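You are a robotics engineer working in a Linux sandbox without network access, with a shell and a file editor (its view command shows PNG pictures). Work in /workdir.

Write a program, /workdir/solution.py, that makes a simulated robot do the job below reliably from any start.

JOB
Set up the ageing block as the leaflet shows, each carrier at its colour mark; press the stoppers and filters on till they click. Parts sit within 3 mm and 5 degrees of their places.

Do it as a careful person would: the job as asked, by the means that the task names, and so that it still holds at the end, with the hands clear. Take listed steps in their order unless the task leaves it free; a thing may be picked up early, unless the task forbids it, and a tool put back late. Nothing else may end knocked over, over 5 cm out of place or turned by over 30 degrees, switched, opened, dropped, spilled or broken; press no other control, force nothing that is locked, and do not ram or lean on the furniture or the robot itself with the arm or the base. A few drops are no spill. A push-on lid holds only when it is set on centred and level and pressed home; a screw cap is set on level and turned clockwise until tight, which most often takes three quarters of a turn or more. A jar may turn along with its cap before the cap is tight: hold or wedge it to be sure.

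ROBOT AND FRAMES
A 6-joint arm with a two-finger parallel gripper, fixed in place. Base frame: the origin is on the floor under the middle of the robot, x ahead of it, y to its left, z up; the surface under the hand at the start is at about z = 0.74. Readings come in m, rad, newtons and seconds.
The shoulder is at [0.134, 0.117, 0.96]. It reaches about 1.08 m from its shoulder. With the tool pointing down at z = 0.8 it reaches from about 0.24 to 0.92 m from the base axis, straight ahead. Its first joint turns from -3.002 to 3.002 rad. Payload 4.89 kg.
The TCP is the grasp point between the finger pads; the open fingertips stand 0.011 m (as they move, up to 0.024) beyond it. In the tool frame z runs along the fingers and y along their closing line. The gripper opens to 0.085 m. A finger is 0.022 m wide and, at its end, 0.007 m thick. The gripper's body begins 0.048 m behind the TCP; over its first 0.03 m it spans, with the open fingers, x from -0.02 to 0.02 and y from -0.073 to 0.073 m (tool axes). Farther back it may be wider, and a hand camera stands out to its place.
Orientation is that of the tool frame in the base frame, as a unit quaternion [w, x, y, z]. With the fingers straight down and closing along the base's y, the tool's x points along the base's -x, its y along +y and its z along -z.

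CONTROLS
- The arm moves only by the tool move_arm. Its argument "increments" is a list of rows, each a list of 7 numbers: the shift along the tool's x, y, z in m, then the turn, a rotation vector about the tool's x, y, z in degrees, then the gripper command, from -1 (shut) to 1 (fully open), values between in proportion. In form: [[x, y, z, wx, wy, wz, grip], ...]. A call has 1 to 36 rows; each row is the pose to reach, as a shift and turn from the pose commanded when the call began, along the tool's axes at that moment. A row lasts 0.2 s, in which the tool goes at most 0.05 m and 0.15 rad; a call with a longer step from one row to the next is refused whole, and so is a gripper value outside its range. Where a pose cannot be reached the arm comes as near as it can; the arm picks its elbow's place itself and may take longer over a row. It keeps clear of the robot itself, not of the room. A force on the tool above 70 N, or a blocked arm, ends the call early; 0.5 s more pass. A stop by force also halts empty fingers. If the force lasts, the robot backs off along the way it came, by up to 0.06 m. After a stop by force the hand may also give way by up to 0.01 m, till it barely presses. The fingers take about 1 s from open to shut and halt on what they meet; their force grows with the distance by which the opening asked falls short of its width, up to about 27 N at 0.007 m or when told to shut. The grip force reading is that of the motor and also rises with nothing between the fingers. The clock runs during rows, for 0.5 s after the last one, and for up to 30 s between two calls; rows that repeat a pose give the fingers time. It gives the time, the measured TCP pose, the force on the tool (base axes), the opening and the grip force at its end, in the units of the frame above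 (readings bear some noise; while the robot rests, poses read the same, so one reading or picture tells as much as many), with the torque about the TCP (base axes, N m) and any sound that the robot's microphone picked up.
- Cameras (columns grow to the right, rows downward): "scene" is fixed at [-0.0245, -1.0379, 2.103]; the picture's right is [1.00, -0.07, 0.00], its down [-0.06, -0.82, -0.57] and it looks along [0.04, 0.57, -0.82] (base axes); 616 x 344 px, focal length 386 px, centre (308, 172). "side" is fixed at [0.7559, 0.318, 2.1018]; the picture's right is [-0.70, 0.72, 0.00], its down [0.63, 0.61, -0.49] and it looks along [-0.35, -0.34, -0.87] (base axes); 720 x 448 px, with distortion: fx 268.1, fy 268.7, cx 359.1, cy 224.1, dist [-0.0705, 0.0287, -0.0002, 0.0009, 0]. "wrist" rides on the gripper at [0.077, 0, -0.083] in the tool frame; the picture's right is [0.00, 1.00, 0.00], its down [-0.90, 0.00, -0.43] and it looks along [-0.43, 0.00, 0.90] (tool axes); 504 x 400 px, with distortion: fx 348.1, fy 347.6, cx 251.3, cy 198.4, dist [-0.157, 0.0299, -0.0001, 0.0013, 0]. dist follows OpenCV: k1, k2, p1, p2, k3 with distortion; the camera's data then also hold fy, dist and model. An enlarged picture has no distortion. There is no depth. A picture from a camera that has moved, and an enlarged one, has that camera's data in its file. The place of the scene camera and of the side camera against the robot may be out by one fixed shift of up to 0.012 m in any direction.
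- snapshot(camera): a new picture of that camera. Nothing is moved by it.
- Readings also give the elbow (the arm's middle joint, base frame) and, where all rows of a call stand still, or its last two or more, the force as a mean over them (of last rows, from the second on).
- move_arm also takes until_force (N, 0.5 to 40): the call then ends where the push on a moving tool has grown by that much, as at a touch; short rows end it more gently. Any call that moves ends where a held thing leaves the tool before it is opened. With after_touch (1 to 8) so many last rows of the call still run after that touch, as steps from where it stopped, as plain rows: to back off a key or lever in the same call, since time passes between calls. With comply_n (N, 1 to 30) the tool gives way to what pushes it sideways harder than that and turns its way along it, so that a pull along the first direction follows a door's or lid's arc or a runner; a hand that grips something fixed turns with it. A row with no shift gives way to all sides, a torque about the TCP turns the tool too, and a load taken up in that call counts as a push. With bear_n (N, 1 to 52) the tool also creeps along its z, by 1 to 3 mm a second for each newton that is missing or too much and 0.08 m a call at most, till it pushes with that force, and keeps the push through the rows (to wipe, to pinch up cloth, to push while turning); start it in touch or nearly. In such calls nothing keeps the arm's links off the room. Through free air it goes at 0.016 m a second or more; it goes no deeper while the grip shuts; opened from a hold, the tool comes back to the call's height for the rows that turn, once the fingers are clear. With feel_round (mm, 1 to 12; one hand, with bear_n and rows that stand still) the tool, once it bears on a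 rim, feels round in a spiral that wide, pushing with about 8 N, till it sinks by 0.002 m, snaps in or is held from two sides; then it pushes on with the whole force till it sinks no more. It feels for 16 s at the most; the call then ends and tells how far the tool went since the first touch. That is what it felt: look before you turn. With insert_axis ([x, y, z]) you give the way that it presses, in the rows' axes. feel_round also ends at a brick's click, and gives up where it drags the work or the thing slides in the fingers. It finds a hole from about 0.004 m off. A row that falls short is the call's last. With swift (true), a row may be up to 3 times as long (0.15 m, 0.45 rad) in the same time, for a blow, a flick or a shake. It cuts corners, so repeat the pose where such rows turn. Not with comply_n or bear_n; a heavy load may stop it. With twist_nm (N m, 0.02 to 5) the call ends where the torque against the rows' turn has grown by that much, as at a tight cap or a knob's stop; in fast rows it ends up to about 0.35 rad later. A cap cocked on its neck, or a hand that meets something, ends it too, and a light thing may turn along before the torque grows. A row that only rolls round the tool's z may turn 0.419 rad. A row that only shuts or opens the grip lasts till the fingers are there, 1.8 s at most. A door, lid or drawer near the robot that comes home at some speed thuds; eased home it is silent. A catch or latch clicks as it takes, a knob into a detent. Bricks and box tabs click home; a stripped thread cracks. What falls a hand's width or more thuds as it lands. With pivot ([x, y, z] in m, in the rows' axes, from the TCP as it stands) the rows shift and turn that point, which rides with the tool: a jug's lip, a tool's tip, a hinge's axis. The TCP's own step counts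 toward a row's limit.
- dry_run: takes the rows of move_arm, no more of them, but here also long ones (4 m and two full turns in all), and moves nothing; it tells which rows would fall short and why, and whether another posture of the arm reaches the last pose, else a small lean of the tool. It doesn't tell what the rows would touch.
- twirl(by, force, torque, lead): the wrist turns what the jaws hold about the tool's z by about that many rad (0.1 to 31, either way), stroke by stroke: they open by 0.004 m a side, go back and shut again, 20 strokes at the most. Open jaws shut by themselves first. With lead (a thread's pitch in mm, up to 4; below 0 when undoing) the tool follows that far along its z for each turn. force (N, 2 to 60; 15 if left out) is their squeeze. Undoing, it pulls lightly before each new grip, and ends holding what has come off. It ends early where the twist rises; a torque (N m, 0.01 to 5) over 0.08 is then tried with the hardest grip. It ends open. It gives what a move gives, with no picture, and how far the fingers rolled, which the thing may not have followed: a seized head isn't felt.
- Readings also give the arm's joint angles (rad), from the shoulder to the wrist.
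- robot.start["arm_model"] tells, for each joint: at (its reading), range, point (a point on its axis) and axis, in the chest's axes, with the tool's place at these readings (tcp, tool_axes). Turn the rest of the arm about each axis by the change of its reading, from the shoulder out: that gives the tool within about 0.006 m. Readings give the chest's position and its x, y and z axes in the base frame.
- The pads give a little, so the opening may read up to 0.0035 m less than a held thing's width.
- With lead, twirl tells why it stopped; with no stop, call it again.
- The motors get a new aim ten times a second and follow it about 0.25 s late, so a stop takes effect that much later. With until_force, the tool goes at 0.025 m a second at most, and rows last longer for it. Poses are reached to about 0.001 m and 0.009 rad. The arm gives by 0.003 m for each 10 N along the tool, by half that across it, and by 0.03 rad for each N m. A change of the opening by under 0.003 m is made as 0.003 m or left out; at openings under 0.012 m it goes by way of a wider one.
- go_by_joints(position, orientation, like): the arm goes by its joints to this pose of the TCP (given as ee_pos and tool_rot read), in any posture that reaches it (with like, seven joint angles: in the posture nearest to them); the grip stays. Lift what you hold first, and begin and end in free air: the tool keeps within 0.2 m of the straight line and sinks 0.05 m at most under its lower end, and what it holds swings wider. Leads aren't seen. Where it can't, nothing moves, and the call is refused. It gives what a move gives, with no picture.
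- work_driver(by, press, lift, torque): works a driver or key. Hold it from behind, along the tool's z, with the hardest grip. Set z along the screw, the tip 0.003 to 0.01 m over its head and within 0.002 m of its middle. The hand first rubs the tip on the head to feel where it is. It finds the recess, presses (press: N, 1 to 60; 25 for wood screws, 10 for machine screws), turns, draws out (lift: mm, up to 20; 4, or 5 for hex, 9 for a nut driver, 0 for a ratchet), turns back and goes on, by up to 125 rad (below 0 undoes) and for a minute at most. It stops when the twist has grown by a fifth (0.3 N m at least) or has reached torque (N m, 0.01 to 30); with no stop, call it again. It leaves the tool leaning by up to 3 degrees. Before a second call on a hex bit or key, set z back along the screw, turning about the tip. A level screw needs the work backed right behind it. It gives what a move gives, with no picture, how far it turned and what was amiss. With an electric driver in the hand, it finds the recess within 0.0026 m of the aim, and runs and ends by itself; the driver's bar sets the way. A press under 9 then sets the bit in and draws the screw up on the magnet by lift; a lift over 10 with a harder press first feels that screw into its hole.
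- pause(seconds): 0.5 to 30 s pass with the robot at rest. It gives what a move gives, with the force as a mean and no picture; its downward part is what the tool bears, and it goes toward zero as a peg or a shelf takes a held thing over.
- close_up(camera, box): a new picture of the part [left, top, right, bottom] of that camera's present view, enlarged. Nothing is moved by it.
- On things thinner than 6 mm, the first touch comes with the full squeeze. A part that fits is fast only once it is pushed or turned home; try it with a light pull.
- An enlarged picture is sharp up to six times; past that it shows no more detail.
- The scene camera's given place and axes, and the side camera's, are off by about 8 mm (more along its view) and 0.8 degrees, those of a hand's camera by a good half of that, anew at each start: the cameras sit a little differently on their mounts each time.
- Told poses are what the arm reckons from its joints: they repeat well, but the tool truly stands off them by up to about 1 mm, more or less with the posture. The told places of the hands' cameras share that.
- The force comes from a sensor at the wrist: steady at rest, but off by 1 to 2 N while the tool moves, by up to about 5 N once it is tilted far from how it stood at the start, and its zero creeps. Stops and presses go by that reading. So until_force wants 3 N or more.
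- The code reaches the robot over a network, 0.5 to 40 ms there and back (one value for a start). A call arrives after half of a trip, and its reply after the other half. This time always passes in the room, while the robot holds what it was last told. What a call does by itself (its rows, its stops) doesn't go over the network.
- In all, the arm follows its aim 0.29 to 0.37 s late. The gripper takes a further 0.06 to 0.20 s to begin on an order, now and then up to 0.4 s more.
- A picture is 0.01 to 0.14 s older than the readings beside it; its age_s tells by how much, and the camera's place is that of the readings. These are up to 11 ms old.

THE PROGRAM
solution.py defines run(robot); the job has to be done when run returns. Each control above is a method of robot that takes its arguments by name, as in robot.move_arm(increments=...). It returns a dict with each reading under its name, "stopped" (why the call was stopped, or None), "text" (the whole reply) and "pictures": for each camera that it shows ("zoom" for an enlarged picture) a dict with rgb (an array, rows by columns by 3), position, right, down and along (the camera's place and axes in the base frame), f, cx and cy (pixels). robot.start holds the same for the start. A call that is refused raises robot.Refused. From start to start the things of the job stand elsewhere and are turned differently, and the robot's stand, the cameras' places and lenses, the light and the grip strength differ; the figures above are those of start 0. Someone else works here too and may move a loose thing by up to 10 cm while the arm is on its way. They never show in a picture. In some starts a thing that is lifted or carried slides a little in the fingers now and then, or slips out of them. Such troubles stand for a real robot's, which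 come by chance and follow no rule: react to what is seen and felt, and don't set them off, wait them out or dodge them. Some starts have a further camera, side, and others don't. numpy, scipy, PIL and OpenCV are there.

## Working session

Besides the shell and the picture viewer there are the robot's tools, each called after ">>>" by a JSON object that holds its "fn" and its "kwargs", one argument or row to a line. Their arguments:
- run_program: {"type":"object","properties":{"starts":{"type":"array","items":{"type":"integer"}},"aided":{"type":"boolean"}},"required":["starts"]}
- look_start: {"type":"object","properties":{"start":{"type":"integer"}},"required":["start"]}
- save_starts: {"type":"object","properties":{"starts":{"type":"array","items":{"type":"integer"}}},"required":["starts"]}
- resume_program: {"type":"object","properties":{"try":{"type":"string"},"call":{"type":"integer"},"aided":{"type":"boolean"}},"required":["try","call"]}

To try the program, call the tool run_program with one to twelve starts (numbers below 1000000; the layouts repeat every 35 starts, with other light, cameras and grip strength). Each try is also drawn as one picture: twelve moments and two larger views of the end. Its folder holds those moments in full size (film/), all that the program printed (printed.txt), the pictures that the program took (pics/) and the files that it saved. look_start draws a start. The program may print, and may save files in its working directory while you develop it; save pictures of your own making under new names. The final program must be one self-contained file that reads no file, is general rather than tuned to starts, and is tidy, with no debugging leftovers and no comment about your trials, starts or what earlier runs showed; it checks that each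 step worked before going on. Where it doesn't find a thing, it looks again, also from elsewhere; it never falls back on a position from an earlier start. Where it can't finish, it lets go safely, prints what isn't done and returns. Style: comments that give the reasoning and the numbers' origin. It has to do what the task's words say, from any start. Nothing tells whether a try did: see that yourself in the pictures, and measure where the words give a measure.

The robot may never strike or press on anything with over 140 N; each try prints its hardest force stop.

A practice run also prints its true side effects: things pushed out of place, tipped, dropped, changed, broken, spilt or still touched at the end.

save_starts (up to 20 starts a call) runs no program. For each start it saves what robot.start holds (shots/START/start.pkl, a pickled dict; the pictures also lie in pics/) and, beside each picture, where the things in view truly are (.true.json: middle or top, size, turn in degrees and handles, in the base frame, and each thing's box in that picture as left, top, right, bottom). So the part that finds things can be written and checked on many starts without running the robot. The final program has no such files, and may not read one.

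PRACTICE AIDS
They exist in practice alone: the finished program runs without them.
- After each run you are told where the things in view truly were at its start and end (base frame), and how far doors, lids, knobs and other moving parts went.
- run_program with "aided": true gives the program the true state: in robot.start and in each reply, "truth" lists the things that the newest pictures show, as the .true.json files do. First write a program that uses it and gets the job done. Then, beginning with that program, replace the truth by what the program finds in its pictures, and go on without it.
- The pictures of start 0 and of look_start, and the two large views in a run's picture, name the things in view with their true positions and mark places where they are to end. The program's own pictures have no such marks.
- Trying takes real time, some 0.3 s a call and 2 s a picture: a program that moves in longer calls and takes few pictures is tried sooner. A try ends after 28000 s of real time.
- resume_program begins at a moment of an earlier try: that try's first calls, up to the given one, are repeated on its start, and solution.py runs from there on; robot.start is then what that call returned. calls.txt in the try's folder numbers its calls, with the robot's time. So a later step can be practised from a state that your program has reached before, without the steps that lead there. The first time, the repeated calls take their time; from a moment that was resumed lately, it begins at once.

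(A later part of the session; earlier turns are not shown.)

View /workdir/pics/m.png

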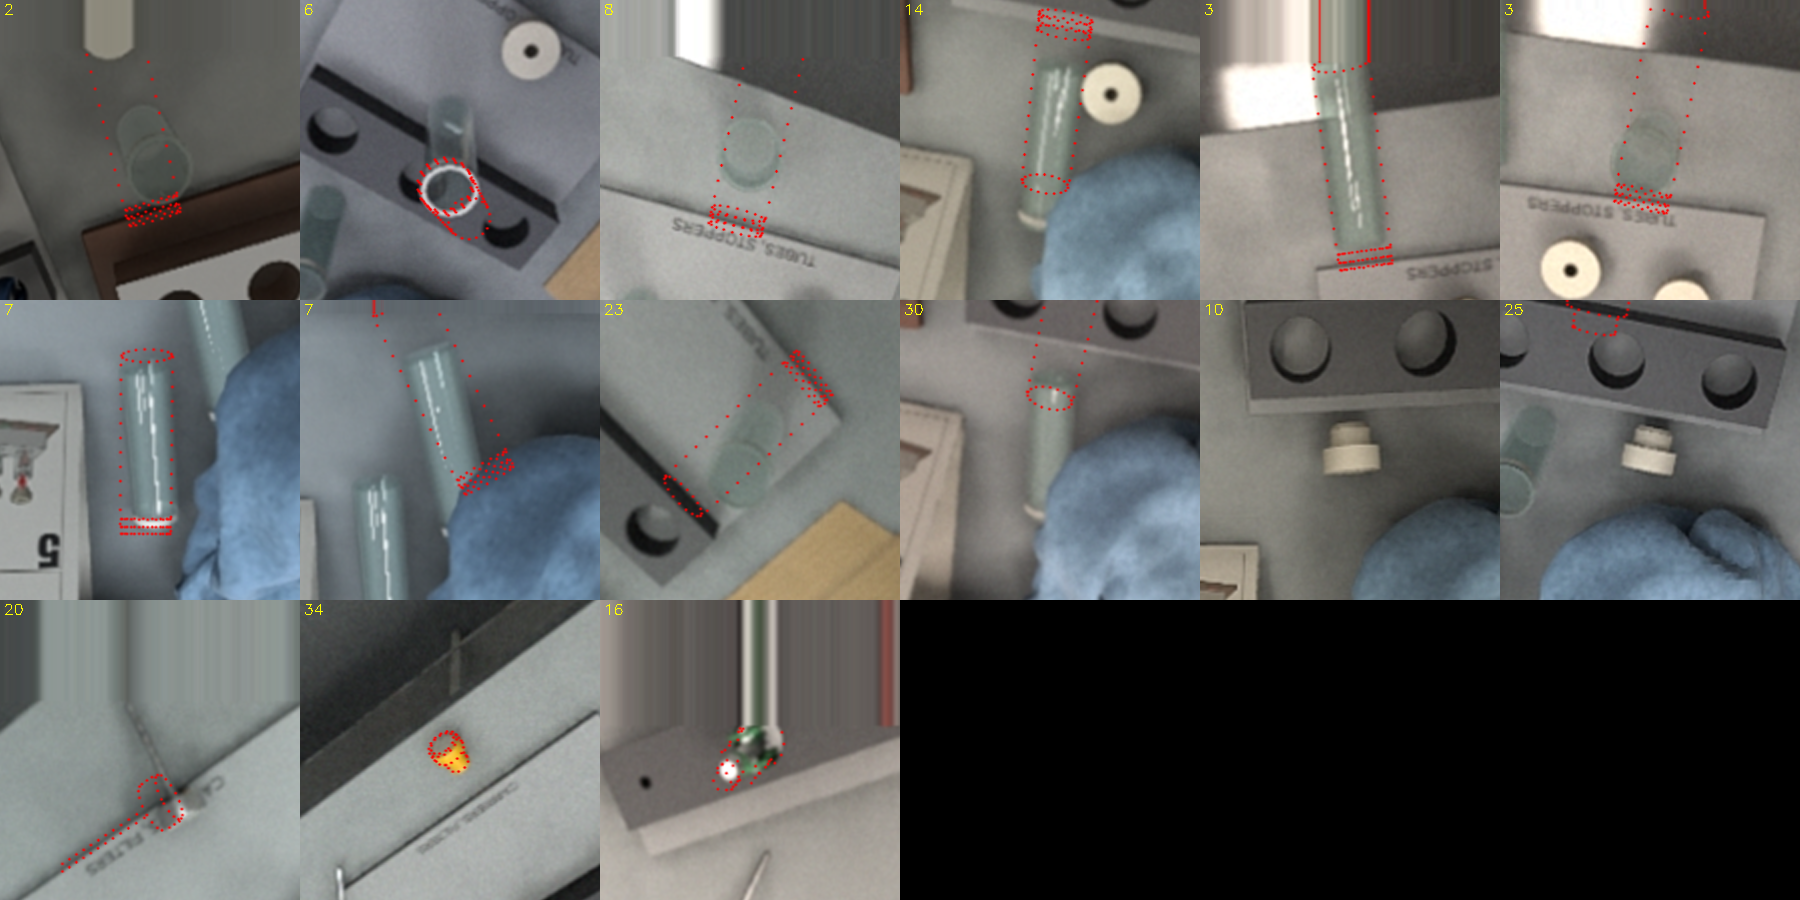

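```bash
cd /workdir && ls -la . src drv && wc -l src/*.py && cat build.sh && cat dev.py
```

```text
.:
total 156
drwxr-xr-x 10 agent agent  4096 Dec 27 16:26 .
drwxr-xr-x 22 root  root   4096 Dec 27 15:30 ..
drwxr-xr-x  2 agent agent  4096 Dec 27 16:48 __pycache__
-rwxr-xr-x  1 agent agent   147 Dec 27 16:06 build.sh
drwxr-xr-x  2 agent agent  4096 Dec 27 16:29 cache
-rw-r--r--  1 agent agent  3603 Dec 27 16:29 dev.py
drwxr-xr-x  2 agent agent  4096 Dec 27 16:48 drv
-rw-r--r--  1 agent agent  1314 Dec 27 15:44 kin.py
-rw-r--r--  1 agent agent   953 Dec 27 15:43 kin0.py
-rw-r--r--  1 agent agent  1766 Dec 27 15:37 lib0.py
-rw-r--r--  1 agent agent   566 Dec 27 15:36 lst.py
-rw-r--r--  1 agent agent  1070 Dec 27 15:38 lst2.py
-rw-r--r--  1 agent agent   696 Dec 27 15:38 mont.py
-rw-r--r--  1 agent agent  1653 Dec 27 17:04 o0
-rw-r--r--  1 agent agent  1546 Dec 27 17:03 o1
drwxr-xr-x  2 agent agent  4096 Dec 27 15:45 pics
drwxr-xr-x 46 agent agent  4096 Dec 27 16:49 runs
drwxr-xr-x 37 agent agent  4096 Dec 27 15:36 shots
-rw-r--r--  1 agent agent 67870 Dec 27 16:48 solution.py
drwxr-xr-x  2 agent agent  4096 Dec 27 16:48 src
drwxr-xr-x  3 agent agent  4096 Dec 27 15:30 start0
-rw-r--r--  1 agent agent  1326 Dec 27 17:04 t.py

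drv:
total 20
drwxr-xr-x  2 agent agent 4096 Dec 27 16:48 .
drwxr-xr-x 10 agent agent 4096 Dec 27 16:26 ..
-rw-r--r--  1 agent agent 1859 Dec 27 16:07 collect.py
-rw-r--r--  1 agent agent 4800 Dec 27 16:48 phys.py

src:
total 96
drwxr-xr-x  2 agent agent  4096 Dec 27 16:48 .
drwxr-xr-x 10 agent agent  4096 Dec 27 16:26 ..
-rw-r--r--  1 agent agent  2312 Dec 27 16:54 a_head.py
-rw-r--r--  1 agent agent  3153 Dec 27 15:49 b_arm.py
-rw-r--r--  1 agent agent 10879 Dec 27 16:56 c_picture.py
-rw-r--r--  1 agent agent  6935 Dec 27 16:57 d_shapes.py
-rw-r--r--  1 agent agent  6789 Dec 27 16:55 e_world.py
-rw-r--r--  1 agent agent  9121 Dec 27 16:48 f_motion.py
-rw-r--r--  1 agent agent 10404 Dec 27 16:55 g_survey.py
-rw-r--r--  1 agent agent  2976 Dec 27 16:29 h_clutter.py
-rw-r--r--  1 agent agent  9872 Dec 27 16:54 i_grips.py
-rw-r--r--  1 agent agent  9219 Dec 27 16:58 j_find.py
   89 src/a_head.py
   62 src/b_arm.py
  214 src/c_picture.py
  125 src/d_shapes.py
  121 src/e_world.py
  194 src/f_motion.py
  193 src/g_survey.py
   52 src/h_clutter.py
  184 src/i_grips.py
  171 src/j_find.py
 1405 total
#!/bin/sh
# build.sh [extra file]: solution.py = src/*.py (+ a practice driver)
cat src/*.py $1 > solution.py && python3 -m py_compile solution.py
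import glob,pickle,json,time,sys
for _f in sorted(glob.glob('/workdir/src/*.py')): exec(compile(open(_f).read(),_f,'exec'))
np.set_printoptions(precision=4,suppress=True,linewidth=170)
def draw(pic,curves,sc=1,label=''):
    im=cv2.resize(pic.rgb[:,:,::-1].copy(),None,fx=sc,fy=sc,interpolation=cv2.INTER_CUBIC)
    for pts,col in curves:
        for u in pic.project(np.reshape(pts,(-1,3))):
            u=(u+0.5)*sc-0.5
            if np.abs(u).max()<5000: cv2.circle(im,(int(round(u[0]*8)),int(round(u[1]*8))),6,col,-1,cv2.LINE_AA,3)
    if label: cv2.putText(im,label,(3,14),0,0.45,(0,255,255),1)
    return im
def mont(ims,cols,out='pics/m.png',sc=1):
    h=max(i.shape[0] for i in ims); w=max(i.shape[1] for i in ims); rows=(len(ims)+cols-1)//cols
    M=np.zeros((rows*h,cols*w,3),np.uint8)
    for k,i in enumerate(ims): M[k//cols*h:k//cols*h+i.shape[0],k%cols*w:k%cols*w+i.shape[1]]=i if i.ndim==3 else i[...,None]
    if sc!=1: M=cv2.resize(M,None,fx=sc,fy=sc,interpolation=cv2.INTER_AREA)
    cv2.imwrite(out,M)
NAMES={'ageing tube':TUBE,'bored stopper':STOPPER,'air filter':FILTER,'dial thermometer':THERMOMETER,'specimen carrier':CARRIER}
def mkpic(r,eye): return Picture(r['data'],Pose(r['at'],r['axes']),r['opening'],eye)
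def data(s):
    D=pickle.load(open(sorted(glob.glob(f'/workdir/runs/*_start{s}/data.pkl'))[-1],'rb'))
    for k in ('cal','far','near'): D[k]=[mkpic(r,D['eye']) for r in D[k]]
    D['close']=[(t,[mkpic(r,D['eye']) for r in p]) for t,p in D['close']]; D['block']=Pose(*D['block'])
    return D
def have(): return sorted({int(f.split('start')[1].split('/')[0]) for f in glob.glob('/workdir/runs/*/data.pkl')})
def tpose(t):
    "pose from truth (yaw convention: axis leans toward yaw-90?)"
    return Pose(t['centre'],tilted(t['tilt'],np.radians(t['yaw'])))
def topview(points,mid,truth=()):
    ch=Chart(SHOULDER+0.72*level(mid),mid,(1.0,1.5),0.003)
    im=np.zeros(ch.shape+(3,),np.uint8)
    p=points[np.argsort(points[:,2])]; c=np.round(ch.cells(p)).astype(int); ok=((c>=0)&(c<ch.shape)).all(1)
    col=cv2.applyColorMap(np.clip((p[ok,2]-0.74)/0.3*255,0,255).astype(np.uint8)[:,None],cv2.COLORMAP_TURBO)[:,0]
    im[c[ok,0],c[ok,1]]=col
    for t in truth:
        if t['name'] in NAMES: cv2.circle(im,tuple(np.round(ch.cells(np.array(t['centre']))).astype(int)[::-1].tolist()),7,(255,255,255),1)
    return np.ascontiguousarray(im[::-1,::-1])
import os
def true_parts(D):
    "Parts fitted from truth + close views"
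    out=[]
    for t,P in D['close']:
        k=NAMES[t['name']]; best=None
        for dy in ((0,) if t['tilt']<3 or t['tilt']>177 else (0,90,180,270)):
            p0=Pose(t['centre'],tilted(t['tilt'],np.radians(t['yaw']+dy)))
            x,dev,sh=fit_outline(lambda x,pic:k.outline(p0.nudged(x),pic.camera.at),[.003]*3+[.05]*3,P,(.003,.002,.001,.0006))
            if best is None or sh.sum()>best[0]: best=sh.sum(),p0.nudged(x)
        out.append((t['name'],best[1].at,best[1].axes,t['tilt']))
    return out
def cached(s):
    f=f'/workdir/cache/{s}.pkl'
    if not os.path.exists(f):
        os.makedirs('/workdir/cache',exist_ok=True)
        D=data(s); w=World(); w.fixtures[BLOCK]=D['block']; find_boards(w,D['far']+D['near'])
        pickle.dump(dict(fix={k.name:(p.at,p.axes) for k,p in w.fixtures.items()},cloud=stereo_cloud([D['far'],D['near']]).astype(np.float32),parts=true_parts(D)),open(f,'wb'))
    C=pickle.load(open(f,'rb')); w=World()
    for fx in (BLOCK,TUBE_BOARD,CARRIER_BOARD): w.fixtures[fx]=Pose(*C['fix'][fx.name])
    w.parts=[Part(NAMES[n],Pose(a,b)) for n,a,b,_ in C['parts']]
    return w,C['cloud'].astype(float)
```

```bash
cd /workdir && cat src/a_head.py src/b_arm.py src/c_picture.py
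```

```text
"""Sets up the air ageing block as its leaflet shows."""
import functools
import itertools

import cv2
import numpy as np
from scipy import fft, ndimage
from scipy.optimize import least_squares
from scipy.spatial import cKDTree
from scipy.spatial.transform import Rotation

UP = np.array([0.0, 0.0, 1.0])
BENCH = 0.74


# ---------------------------------------------------------------- geometry

def norm(v):
    return np.sqrt((v * v).sum(-1))


def unit(v):
    return v / np.maximum(norm(v), 1e-12)[..., None]


def turn(rotvec):
    return Rotation.from_rotvec(rotvec).as_matrix()


def rotvec(matrix):
    return Rotation.from_matrix(matrix).as_rotvec()


def level(yaw):
    """The level direction at this yaw."""
    return np.stack([np.cos(yaw), np.sin(yaw), np.zeros_like(yaw)], -1)


def frame(axis, side):
    """Axes with z along axis and y as near to side as can be."""
    y = unit(side - (side * axis).sum(-1, keepdims=True) * axis)
    axis = np.broadcast_to(axis, y.shape)
    return np.stack([np.cross(y, axis), y, axis], -1)


def angle(a, b):
    return np.degrees(np.arccos(np.clip((a * b).sum(-1), -1, 1)))


def grid(*ranges):
    return np.stack(np.meshgrid(*ranges, indexing="ij"), -1).reshape(-1, len(ranges))


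def span(low, high, step):
    return np.linspace(low, high, int(np.ceil((high - low) / step - 1e-9)) + 1)


def box_points(low, high, step):
    """Points on the surface of a box."""
    points = grid(*[span(a, b, step) for a, b in zip(low, high)])
    return points[(np.isclose(points, low) | np.isclose(points, high)).any(1)]


class Pose:
    """A place and axes (columns)."""

    def __init__(self, at, axes):
        self.at, self.axes = np.asarray(at, float), np.asarray(axes, float)

    @property
    def axis(self):
        return self.axes[:, 2]

    def __call__(self, points):
        return np.asarray(points) @ self.axes.T + self.at

    def __mul__(self, other):
        return Pose(self(other.at), self.axes @ other.axes)

    def inverse(self):
        return Pose(-self.at @ self.axes, self.axes.T)

    def shifted(self, by):
        return Pose(self.at + by, self.axes)

    def nudged(self, step):
        """Shifted by step[:3] and turned by step[3:], both in the outer axes."""
        return Pose(self.at + step[:3], turn(step[3:6]) @ self.axes)


# ---------------------------------------------------------------- the arm's shape

# Link lengths and joint ranges, worked out from robot.start["arm_model"].
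SHOULDER = np.array([0.06, 0.0, 0.96])
UPPER, FORE, SIDE, WRIST, HAND = 0.425, 0.392, 0.134, 0.100, 0.242
# The ranges are narrowed to stay off the ends, the stretched elbow and the wrist's dead points.
JOINT_LOW = np.array([-2.6, -1.2, 0.16, -1.05, 0.45, -3.03])
JOINT_HIGH = np.array([2.6, 1.85, 2.55, 4.3, 2.69, 3.03])


def forward(q):
    """Joint angles (..., 6) -> TCP, tool axes and the chain elbow, wrist 1, wrist 2, wrist 3."""
    q = np.asarray(q, float)
    sin, cos = (lambda a: np.sin(a)[..., None]), (lambda a: np.cos(a)[..., None])
    out, side = level(q[..., 0]), level(q[..., 0] + np.pi / 2)
    fore, pitch = q[..., 1] + q[..., 2], q[..., 1] + q[..., 2] - q[..., 3]
    link = cos(pitch) * out - sin(pitch) * UP
    z = sin(q[..., 4]) * np.cross(side, link) + cos(q[..., 4]) * side
    x = -cos(q[..., 5]) * link - sin(q[..., 5]) * np.cross(z, link)
    elbow = SHOULDER + UPPER * (sin(q[..., 1]) * out + cos(q[..., 1]) * UP)
    first = elbow + FORE * (sin(fore) * out + cos(fore) * UP)
    second = first + SIDE * side
    third = second + WRIST * link
    return third + HAND * z, np.stack([x, np.cross(z, x), z], -1), (elbow, first, second, third)


def inverse(at, axes):
    """Joint angles (elbow up) for TCP poses, and whether they lie within range."""
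    x, z = axes[..., 0], axes[..., 2]
    wrist = at - HAND * z - SHOULDER
    q0 = np.arctan2(wrist[..., 1], wrist[..., 0]) - np.arcsin(SIDE / np.maximum(norm(wrist[..., :2]), SIDE))
    out, side = level(q0), level(q0 + np.pi / 2)
    pitch = np.arctan2(-(z * out).sum(-1), -z[..., 2])
    link = np.cos(pitch)[..., None] * out - np.sin(pitch)[..., None] * UP
    rest = wrist - WRIST * link
    far, high = (rest * out).sum(-1), rest[..., 2]
    bend = np.clip((far ** 2 + high ** 2 - UPPER ** 2 - FORE ** 2) / (2 * UPPER * FORE), -1, 1)
    q2 = np.arccos(bend)
    q1 = np.arctan2(far, high) - np.arctan2(FORE * np.sin(q2), UPPER + FORE * bend)
    q4 = np.arccos(np.clip((z * side).sum(-1), -1, 1))
    q5 = np.arctan2(-(x * np.cross(z, link)).sum(-1), -(x * link).sum(-1))
    q = np.stack([q0, q1, q2, q1 + q2 - pitch, q4, q5], -1)
    return q, ((q > JOINT_LOW) & (q < JOINT_HIGH)).all(-1)


def tip_depth(opening):
    """How far the fingertips stand beyond the TCP: 0.024 shut, 0.011 open, on the links' arc."""
    return np.sqrt(0.057 ** 2 - (opening / 2 - 0.0058) ** 2) - 0.0327


def finger_boxes(opening):
    """Pads, outer links and knuckles of both fingers as (low, high) corners in the tool frame."""
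    half, tip = opening / 2, tip_depth(opening)
    wide = 0.064 + 0.11 * opening
    one = [((-0.011, half, tip - 0.020), (0.011, half + 0.008, tip)),
           ((-0.011, half, tip - 0.038), (0.011, half + 0.012, tip - 0.020)),
           ((-0.018, half + 0.002, tip - 0.056), (0.018, half + 0.028, tip - 0.038)),
           ((-0.020, 0.0, -0.100), (0.020, wide, -0.048))]
    other = [((lo[0], -hi[1], lo[2]), (hi[0], -lo[1], hi[2])) for lo, hi in one]
    return np.array(one + other)


# ---------------------------------------------------------------- pictures

class Picture:
    """A wrist picture without distortion, with its camera's pose and the fingers masked."""

    def __init__(self, data, tool, opening, eye):
        self.rgb = np.ascontiguousarray(data["rgb"])
        self.height, self.width = self.rgb.shape[:2]
        self.f = data["f"]
        # The given centre counts from the picture's corner; indices count from a pixel's middle.
        self.centre = np.array([data["cx"], data["cy"]]) - 0.5
        if "dist" in data:
            lens = np.array([[self.f, 0, self.centre[0]], [0, data["fy"], self.centre[1]], [0, 0, 1]])
            plain = np.array([[self.f, 0, self.centre[0]], [0, self.f, self.centre[1]], [0, 0, 1]])
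            maps = cv2.initUndistortRectifyMap(lens, np.asarray(data["dist"], float), None, plain,
                                               (self.width, self.height), cv2.CV_32FC1)
            self.rgb = cv2.remap(self.rgb, *maps, cv2.INTER_CUBIC, borderMode=cv2.BORDER_REPLICATE)
        axes = np.column_stack([data["right"], data["down"], data["along"]])
        self.told = Pose(data["position"], Rotation.from_matrix(axes).as_matrix())
        self.tool, self.opening = tool, opening
        self.fields = {}
        self.mount(eye)
        self.mask_fingers()

    def mount(self, eye):
        """Corrects the told camera pose by eye, a shift and a turn in the camera's axes."""
        self.camera = self.told * Pose(eye[:3], turn(eye[3:]))

    def mask_fingers(self, margin=0.001):
        mask = np.zeros((self.height, self.width), np.uint8)
        for low, high in finger_boxes(self.opening):
            corners = self.tool(grid(*zip(low - margin, high + margin)))
            pixels = np.clip(self.project(corners), -9999, 9999).astype(np.int32)
            cv2.fillConvexPoly(mask, cv2.convexHull(pixels), 1)
        mask[:2] = mask[-2:] = mask[:, :2] = mask[:, -2:] = 1
        self.open = mask == 0

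    def project(self, points):
        local = (points - self.camera.at) @ self.camera.axes
        return local[..., :2] / np.maximum(local[..., 2:], 1e-3) * self.f + self.centre

    def ray(self, pixels):
        plane = (np.asarray(pixels, float) - self.centre) / self.f
        return unit(plane @ self.camera.axes[:, :2].T + self.camera.axes[:, 2])

    def on_level(self, pixels, z):
        """Where the pixels' rays meet the level plane at height z."""
        rays = self.ray(pixels)
        return self.camera.at + rays * ((z - self.camera.at[2]) / np.minimum(rays[..., 2], -1e-3))[..., None]

    def scale(self, point):
        """Pixels per metre at the point."""
        return self.f / max((point - self.camera.at) @ self.camera.axes[:, 2], 0.02)

    def index(self, pixels):
        """Rows and columns; what falls outside lands on the masked border."""
        return (np.clip(pixels[..., 1] + 0.5, 0, self.height - 1).astype(np.intp),
                np.clip(pixels[..., 0] + 0.5, 0, self.width - 1).astype(np.intp))

    def shows(self, points):
        return self.open[self.index(self.project(points))]

    def smooth(self, blur=1.0):
        if ("smooth", blur) not in self.fields:
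            self.fields["smooth", blur] = cv2.GaussianBlur(self.rgb.astype(np.float32), (0, 0), blur)
        return self.fields["smooth", blur]

    def colours(self, points):
        """The colours at those of the points that the picture shows."""
        index = self.index(self.project(points))
        return self.smooth()[index][self.open[index]]

    def edges(self, spread=0):
        """Edge directions as complex numbers: twice the gradient's angle, length up to 1.

        The length saturates so that faint glass counts like a black hole. A spread (pixels)
        widens the edges for a coarse search."""
        if ("edges", spread) not in self.fields:
            if spread:
                sharp = self.edges()
                soft = cv2.GaussianBlur(np.dstack([sharp.real, sharp.imag]), (0, 0), spread)
                field = (soft[..., 0] + 1j * soft[..., 1]) * np.hypot(1, spread / 1.5)
                field /= np.maximum(1, np.abs(field))
            else:
                field, wide = (((cv2.Sobel(image, -1, 1, 0) + 1j * cv2.Sobel(image, -1, 0, 1)) ** 2).sum(-1) / 64
                               for image in (contrast(self.smooth()), contrast(self.smooth(3.5))))
                grain = self.grain(np.abs(field))
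                # A shadow's soft edge is as steep in a blurred picture; only what a sharp one adds counts.
                power = np.maximum(np.sqrt(np.abs(field)) - np.sqrt(np.abs(wide)), 0) ** 2
                floor = np.maximum((0.75 * grain) ** 2, 0.35 * cv2.dilate(power, np.ones((3, 3))))
                field *= power / (power + floor) / (0.75 * np.abs(field) + 1e-9)
            self.fields["edges", spread] = (field * self.open).astype(np.complex64)
        return self.fields["edges", spread]

    def grain(self, power=None):
        """The slope (grey levels a pixel) below which an edge can't be told from the grain."""
        if "grain" not in self.fields:
            if power is None:
                self.edges()
            else:
                self.fields["grain"] = float(np.clip(4.5 * np.sqrt(np.percentile(power[self.open], 30)), 1.2, 5))
        return self.fields["grain"]


def contrast(rgb):
    """Brightness and two colour differences; colour is weighted up, since shadows have none."""
    mix = np.array([[0.33, 0.9, -0.4], [0.34, -0.9, -0.4], [0.33, 0.0, 0.8]], np.float32)
    return rgb @ mix


def sample(image, pixels):
    """Bilinear samples at an (n, m, 2) array of pixels."""
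    pixels = pixels.astype(np.float32)
    return cv2.remap(image, pixels[..., 0], pixels[..., 1], cv2.INTER_LINEAR, borderMode=cv2.BORDER_REPLICATE)


def trace(picture, points, tangents):
    """Outline points in a picture, with their unit normals there."""
    pixels = picture.project(points)
    along = unit(picture.project(points + 1e-4 * tangents) - pixels)
    return pixels, np.stack([-along[..., 1], along[..., 0]], -1)


def agreement(picture, points, tangents, spread):
    """From -1 to 1 for each outline point: how well an edge of the picture runs along there."""
    pixels, normals = trace(picture, points, tangents)
    return (picture.edges(spread)[picture.index(pixels)] * (normals[..., 0] - 1j * normals[..., 1]) ** 2).real


def nearest_edges(picture, pixels, normals, reach):
    """For each outline point the offset (pixels) of the likeliest edge across it, and a weight."""
    steps = np.arange(-np.ceil(reach) - 2, np.ceil(reach) + 2.1, 0.5)
    line = pixels[:, None] + steps[None, :, None] * normals[:, None]
    along = np.stack([normals[:, 1], -normals[:, 0]], -1)[:, None]
    rows = [contrast(sample(picture.smooth(0.8), line + k * along)) for k in (-1.5, 0, 1.5)]
    mean = sum(rows) / 3
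    slope = norm(mean[:, 2:] - mean[:, :-2])
    askew = norm(rows[2] - rows[0])[:, 1:-1] / 3
    middle, before, after = slope[:, 1:-1], slope[:, :-2], slope[:, 2:]
    peak = (middle >= before) & (middle > after) & (askew[:, 1:-1] < 0.6 * middle)
    peak &= picture.open[picture.index(line[:, 2:-2])]
    strength = peak * middle ** 2 / (middle ** 2 + (1.5 * picture.grain()) ** 2)
    best = (strength * middle ** 0.25 * np.exp(-(steps[2:-2] / reach) ** 2)).argmax(1)
    pick = np.arange(len(pixels)), best
    bow = np.minimum(before[pick] - 2 * middle[pick] + after[pick], -1e-6)
    return steps[2:-2][best] + np.clip(0.25 * (before[pick] - after[pick]) / bow, -0.25, 0.25), strength[pick]


def fit_outline(outline, leeway, pictures, reaches, noise=0.0004):
    """Fits parameters so that an outline falls on the pictures' edges (Gauss-Newton).

    outline(x, picture) gives points, tangents and which are in sight; x starts at 0 and is held
    there with the deviations in leeway. reaches (m) say how far edges are sought in each round.
    Returns x, its deviations and the share of the outline that lies on edges in each picture."""
    leeway = np.asarray(leeway, float)
    x, free = np.zeros(len(leeway)), np.flatnonzero(leeway)
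    deviation, shares = leeway.copy(), np.zeros(len(pictures))
    for reach in reaches:
        slopes, offsets, weights, widths = [], [], [], []
        for k, picture in enumerate(pictures):
            points, tangents, seen = outline(x, picture)
            seen = seen & picture.shows(points)
            shares[k] = 0
            if seen.sum() < 8:
                continue
            pixels, normals = trace(picture, points[seen], tangents[seen])
            scale = picture.scale(points[seen].mean(0))
            width = max(reach * scale, 1.5)
            offset, weight = nearest_edges(picture, pixels, normals, width)
            shares[k] = np.mean(weight * (np.abs(offset) < max(0.0006 * scale, 1.2)))
            slope = np.empty((len(pixels), len(free)))
            for column, j in enumerate(free):
                moved = outline(x + 1e-5 * (np.arange(len(x)) == j), picture)[0]
                slope[:, column] = ((picture.project(moved[seen]) - pixels) * normals).sum(1) / 1e-5
            spread = np.hypot(noise * scale, 0.7)
            slopes.append(slope / spread), offsets.append(offset / spread)
            weights.append(weight), widths.append(np.full(len(offset), 0.35 * width / spread))
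        if not slopes:
            break
        slope, offset, weight, width = map(np.concatenate, (slopes, offsets, weights, widths))
        step, prior = np.zeros(len(free)), leeway[free] ** -2.0
        for loosen in (3, 2, 1, 1, 1):
            robust = weight / (1 + ((offset - slope @ step) / (loosen * width)) ** 2) ** 2
            normal = slope.T @ (slope * robust[:, None]) + np.diag(prior)
            step = np.linalg.solve(normal, slope.T @ (robust * offset) - prior * x[free])
        x[free] += step
        deviation[free] = np.sqrt(np.diag(np.linalg.inv(normal)))
    return x, deviation, shares


def circle(centre, radius, count):
    """Points and tangents of a level circle."""
    turns = (np.arange(count) + 0.5) * 2 * np.pi / count
    return np.asarray(centre) + radius * level(turns), level(turns + np.pi / 2)


def polyline(corners, step):
    """Points and tangents along straight stretches, short of their corners."""
    points, tangents = [], []
    for a, b in zip(np.array(corners[:-1], float), np.array(corners[1:], float)):
        count = max(int(round(norm(b - a) / step)), 1)
        points.append(a + (b - a) * ((np.arange(count) + 0.5) / count)[:, None])
        tangents.append(np.tile(unit(b - a), (count, 1)))
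    return np.vstack(points), np.vstack(tangents)


def rectangle(x0, x1, y0, y1, z, step):
    return polyline([(x0, y0, z), (x1, y0, z), (x1, y1, z), (x0, y1, z), (x0, y0, z)], step)


def joined(curves):
    return tuple(np.concatenate(column) for column in zip(*curves))
```

```bash
cd /workdir && cat src/d_shapes.py src/e_world.py
```

```text
# ---------------------------------------------------------------- the things' shapes
# All sizes were measured on enlarged pictures of the parts.

class Fixture:
    """The block or a board: boxes to keep clear of, and the outline of its level top."""

    def __init__(self, name, top, boxes, holes):
        self.name, self.top, self.holes = name, top, np.array(holes)
        self.boxes = [np.array(box) for box in boxes]
        (x0, y0, _), (x1, y1, _) = self.boxes[0]
        self.points, self.tangents = joined(
            [rectangle(x0, x1, y0, y1, 0, 0.005)]
            + [circle((x, 0, 0), radius, max(int(2200 * radius), 12)) for x, radius in holes])

    def outline(self, pose):
        return pose(self.points), self.tangents @ pose.axes.T, np.ones(len(self.points), bool)


# A fixture's origin is the middle of its top, x along its holes, with the small hole at +x.
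BLOCK = Fixture("ageing block", 0.797,
                [((-0.115, -0.03, -0.057), (0.115, 0.03, 0)), ((-0.13, -0.055, -0.057), (0.13, 0.055, -0.045))],
                [(-0.082, 0.0168), (-0.022, 0.0168), (0.038, 0.0168), (0.090, 0.0031)])
TUBE_BOARD = Fixture("tube board", 0.778,
                     [((-0.1, -0.025, -0.03), (0.1, 0.025, 0)), ((-0.105, -0.13, -0.038), (0.105, 0.04, -0.03))],
                     [(-0.07, 0.017), (0.0, 0.017), (0.07, 0.017)])
CARRIER_BOARD = Fixture("carrier board", 0.778,
                        [((-0.125, -0.02, -0.03), (0.125, 0.02, 0)), ((-0.13, -0.13, -0.038), (0.13, 0.04, -0.03))],
                        [(-0.10, 0.0125), (-0.03, 0.0125), (0.04, 0.0125), (0.105, 0.0031)])
BOARD = 0.008


class Kind:
    """A part that is round about its z axis; z points up when it sits in the block.

    solids: stacked cylinders (from z, to z, radius). rims: circles that show (z, radius).
    rests: how it can rest on a level top (tilt in degrees, height of its middle).
    handles: the heights on its axis at which the fingers may take it."""

    def __init__(self, name, solids, rims, rests, handles, glass=False, plates=None, give=0.0):
        self.name, self.solids, self.rests, self.glass = name, np.array(solids), rests, glass
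        self.handles, self.give, self.sure = handles, give, 0.5
        self.half = self.solids[:, 1].max()
        self.radius = self.solids[:, 2].max()
        self.plates, self.circles = plates, rims
        self.rims = joined([circle((0, 0, z), r, int(np.clip(2400 * r, 12, 36))) for z, r in rims])
        # The side lines, as height and radius; where they lie depends on the line of sight.
        self.sides = np.array([(z, r) for low, high, r in solids if high - low > 0.005
                               for z in span(low + 0.0015, high - 0.0015, max(0.002, (high - low) / 24))])

    def outline(self, pose, camera):
        """Points and tangents of the edges, and which of them the part leaves in sight."""
        eye = pose.inverse()(camera)
        toward, far = np.arctan2(eye[1], eye[0]), np.hypot(eye[0], eye[1])
        # The rims are turned toward the camera, so that the part's own spin doesn't count.
        spin = np.column_stack([level(toward), level(toward + np.pi / 2), UP])
        curves = [(self.rims[0] @ spin.T, self.rims[1] @ spin.T)]
        z, r = self.sides.T
        for sign in (-1, 1):
            around = toward + sign * np.arccos(np.minimum(r / max(far, 1e-6), 1))
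            curves.append((r[:, None] * level(around) + z[:, None] * UP, np.tile(UP, (len(z), 1))))
        if self.plates is not None:
            curves.append(self.plates)
        points, tangents = joined(curves)
        seen = np.ones(len(points), bool) if self.glass else ~self.hides(points, eye)
        # An edge that runs along the line of sight shows no direction.
        seen &= np.abs((unit(eye - points) * tangents).sum(1)) < 0.985
        return pose(points), tangents @ pose.axes.T, seen

    def hides(self, points, eye, inset=0.0003):
        """Whether the lines from points to eye (both in the part's frame) pass through the part."""
        way = eye - points
        rise = np.where(np.abs(way[:, 2]) < 1e-9, 1e-9, way[:, 2])
        closest = -(points[:, :2] * way[:, :2]).sum(1) / np.maximum((way[:, :2] ** 2).sum(1), 1e-12)
        hidden = np.zeros(len(points), bool)
        for low, high, radius in self.solids:
            a, b = (low + inset - points[:, 2]) / rise, (high - inset - points[:, 2]) / rise
            first, last = np.maximum(np.minimum(a, b), 0), np.minimum(np.maximum(a, b), 1)
            at = np.clip(closest, first, last)
            hidden |= (first < last) & (norm(points[:, :2] + at[:, None] * way[:, :2]) < radius - inset)
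        return hidden

    def spheres(self):
        """Centres and radii of spheres that about fill the part."""
        return np.array([(0, 0, z, r) for low, high, r in self.solids
                         for z in span(min(low + r, (low + high) / 2), max(high - r, (low + high) / 2), 0.012)])


def specimen_outline():
    """The upper ends and the necks of the two dumb-bell strips that hang on a carrier."""
    half = [(0.0068, 0.003), (0.0068, -0.010), (0.003, -0.021), (0.003, -0.039)]
    line = [(-x, z) for x, z in half[::-1]] + half
    return joined([polyline([(x, y, z) for x, z in line], 0.003) for y in (-0.0085, 0.0085)])


THERMOMETER = Kind("thermometer", [(-0.0435, 0.0315, 0.002), (0.0315, 0.0435, 0.0145)],
                   [(-0.0435, 0.0008), (0.0315, 0.0141), (0.0433, 0.0138)], [(81, 0.009)], [0.0375, 0.012])
TUBE = Kind("tube", [(-0.055, 0.055, 0.016)],
            [(-0.0545, 0.0156), (0.046, 0.0161), (0.051, 0.0161), (0.0552, 0.016)],
            [(0, 0.055), (90, 0.016)], [0.040, 0.022, 0.0, -0.022, -0.040], glass=True)
CARRIER = Kind("carrier", [(-0.075, -0.072, 0.012), (-0.072, 0.075, 0.004)],
               [(-0.072, 0.012), (0.047, 0.004), (0.061, 0.004), (0.0753, 0.003)],
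               [(0, 0.075), (93, 0.009)], [0.060, 0.045], plates=specimen_outline())
# The rubber stopper is squashed by 0.005 m in the grip.
STOPPER = Kind("stopper", [(-0.014, 0.0, 0.0128), (0.0, 0.014, 0.018)],
               [(-0.014, 0.0046), (-0.0118, 0.0126), (0.0, 0.018), (0.014, 0.018), (0.014, 0.0046)],
               [(0, 0.014), (70, 0.016), (90, 0.018), (180, 0.014)], [0.007], give=0.005)
FILTER = Kind("filter", [(-0.012, 0.002, 0.008), (0.002, 0.012, 0.012)],
              [(-0.012, 0.0045), (-0.012, 0.0079), (0.0022, 0.0119), (0.0118, 0.0118), (0.0126, 0.0096)],
              [(0, 0.012), (74, 0.011), (90, 0.012), (180, 0.012)], [0.007])


def tilted(tilt, yaw):
    """Axes whose z leans by tilt (degrees) toward yaw (rad)."""
    return turn(yaw * UP) @ turn([0, np.radians(tilt), 0])


class Part:
    def __init__(self, kind, pose, colour=None):
        self.kind, self.pose, self.colour = kind, pose, colour
        self.placed = False

    def __str__(self):
        return f"{self.colour} {self.kind.name}" if self.colour else self.kind.name


# ---------------------------------------------------------------- room to move

@functools.lru_cache(64)
def hand_spheres(opening):
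    """Spheres (centre in the tool frame, radius) that cover the hand; the fingers come first."""
    half, tip = opening / 2, tip_depth(opening)
    finger = [(x, half + y, tip, 0.0) for x in (-0.0105, 0.0105) for y in (0.0, 0.007)]
    finger += [(x, half + r, tip - back, r) for x in (-0.007, 0.0, 0.007)
               for back, r in ((0.004, 0.004), (0.011, 0.004), (0.019, 0.005), (0.029, 0.006))]
    finger += [(x, half + 0.014, tip - 0.049, 0.014) for x in (-0.005, 0.005)]
    finger += [(0.0, y, z, 0.021) for y in (0.022, 0.043 + 0.11 * opening) for z in (-0.067, -0.087)]
    body = [(0.0, 0.0, -0.068, 0.021)] + [(0.0, 0.0, z, 0.043) for z in span(-0.27, -0.105, 0.03)]
    body += [(0.083, 0.0, -0.095, 0.023), (0.055, 0.0, -0.11, 0.012)]
    body += [(-0.043, y, z, 0.017) for y in (-0.009, 0.009) for z in (-0.09, -0.11)]
    return np.array(finger + [(x, -y, z, r) for x, y, z, r in finger] + body)


FINGER_SPHERES = 44


def arm_spheres(q):
    """Centres and radii of spheres over the wrist and the forearm."""
    elbow, first, second, third = forward(q)[2]
    links = [(second, third, (-0.2, 0.2, 0.6), 0.045), (first, second, (-0.1, 0.3, 0.65), 0.048),
             (first, elbow, (0.12, 0.25, 0.4, 0.6), 0.045)]
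    return (np.stack([a + (b - a) * share for a, b, shares, _ in links for share in shares], -2),
            np.array([radius for _, _, shares, radius in links for _ in shares]))


class World:
    """What is known to stand on the bench."""

    CELL = 0.008

    def __init__(self):
        self.fixtures, self.parts = {}, []
        self.clutter = None
        self.corner = np.array([-0.4, -1.4, BENCH])

    def solids(self, skip=(), boards=True):
        """Each solid's pose and half sizes: three for a box, radius and half height if round."""
        for fixture, pose in self.fixtures.items():
            for low, high in fixture.boxes[:2 if boards or fixture is BLOCK else 1]:
                yield Pose(pose((low + high) / 2), pose.axes), (high - low) / 2
        for part in self.parts:
            if part not in skip and part.pose is not None:
                for low, high, radius in part.kind.solids:
                    yield (Pose(part.pose((low + high) / 2 * UP), part.pose.axes),
                           np.array([radius, (high - low) / 2]))
                if part.kind.plates is not None:
                    yield Pose(part.pose(-0.035 * UP), part.pose.axes), np.array([0.011, 0.035])

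    def gaps(self, points, skip=(), within=0.09, boards=True):
        """Distances from points to the nearest known thing, the bench top aside."""
        flat = points.reshape(-1, 3)
        gap = np.full(len(flat), within)
        low, high = flat.min(0, initial=9) - within, flat.max(0, initial=-9) + within
        for pose, half in self.solids(skip, boards):
            if (pose.at + norm(half) < low).any() or (pose.at - norm(half) > high).any():
                continue
            near = np.flatnonzero((np.abs(flat - pose.at) < norm(half) + within).all(1))
            local = np.abs((flat[near] - pose.at) @ pose.axes)
            if len(half) == 2:
                local = np.stack([np.hypot(local[:, 0], local[:, 1]), local[:, 2]], 1)
            over = local - half
            gap[near] = np.minimum(gap[near], norm(np.maximum(over, 0)) + np.minimum(over.max(1), 0))
        return gap.reshape(points.shape[:-1])

    def clutter_gaps(self, points):
        """Distances from points to whatever else the stereo pictures showed."""
        if self.clutter is None:
            return np.ones(points.shape[:-1])
        cells = (points.reshape(-1, 3) - self.corner) / self.CELL - 0.5
        return ndimage.map_coordinates(self.clutter, cells.T, order=1, mode="nearest").reshape(points.shape[:-1])

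    def set_clutter(self, points):
        """Takes all beneath these points as solid."""
        shape = (225, 350, 70)
        cells = np.floor((points - self.corner) / self.CELL).astype(int)
        cells = cells[((cells >= 0) & (cells < shape)).all(1)]
        top = np.full(shape[:2], -1)
        np.maximum.at(top, (cells[:, 0], cells[:, 1]), cells[:, 2])
        # Plain faces give no points, and the fingers hide the tops of tall things: gaps of
        # 0.04 m are closed, and of 0.13 m between what stands over 0.16 m high.
        top = np.maximum(ndimage.grey_closing(top, size=5), ndimage.grey_closing(np.where(top > 20, top, -1), size=17))
        free = np.arange(shape[2]) > top[..., None]
        if not free.all():
            self.clutter = ((ndimage.distance_transform_edt(free) - 0.5) * self.CELL).astype(np.float32)

    def room(self, q, opening, skip=(), load=None):
        """The least clearance of the fingers and of the rest of the robot at joint angles q (n, 6).

        load: spheres of a held part, in the tool frame; they count with the rest."""
        at, axes, _ = forward(q)
        spheres = hand_spheres(opening) if load is None else np.vstack([hand_spheres(opening), load])
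        links, link_radii = arm_spheres(q)
        centres = np.concatenate([at[:, None] + spheres[:, :3] @ axes.transpose(0, 2, 1), links], 1)
        radii = np.concatenate([spheres[:, 3], link_radii])
        gap = np.minimum(self.gaps(centres, skip, within=0.08), centres[..., 2] - BENCH) - radii
        other = self.clutter_gaps(centres) - radii
        # The stereo points are only good to some 8 mm, so fingers may come that much nearer.
        return (np.minimum(gap, other + 0.008)[:, :FINGER_SPHERES].min(1),
                np.minimum(gap, other)[:, FINGER_SPHERES:].min(1))

    def in_sight(self, points, camera, skip=()):
        """Whether no known thing stands between each point and the camera (glass doesn't count)."""
        skip = list(skip) + [part for part in self.parts if part.kind.glass]
        steps = np.concatenate([span(0.004, 0.06, 0.004), span(0.066, 0.2, 0.007)])
        line = points[..., None, :] + steps[:, None] * unit(camera - points)[..., None, :]
        # Clutter is mapped coarsely, so only what lies well inside it counts as hidden.
        return (self.gaps(line, skip, within=0.002).min(-1) > 0) & (self.clutter_gaps(line[..., 6::2, :]).min(-1) > -0.003)

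    def floor(self, points, box=1):
        """The height under each point of the bench or a fixture's base (box 1) or top (box 0)."""
        height = np.full(np.shape(points)[:-1], BENCH)
        for fixture, pose in self.fixtures.items():
            low, high = fixture.boxes[box]
            local = pose.inverse()(points)[..., :2]
            height = np.where(((local > low[:2]) & (local < high[:2])).all(-1), fixture.top + high[2], height)
        return height
```

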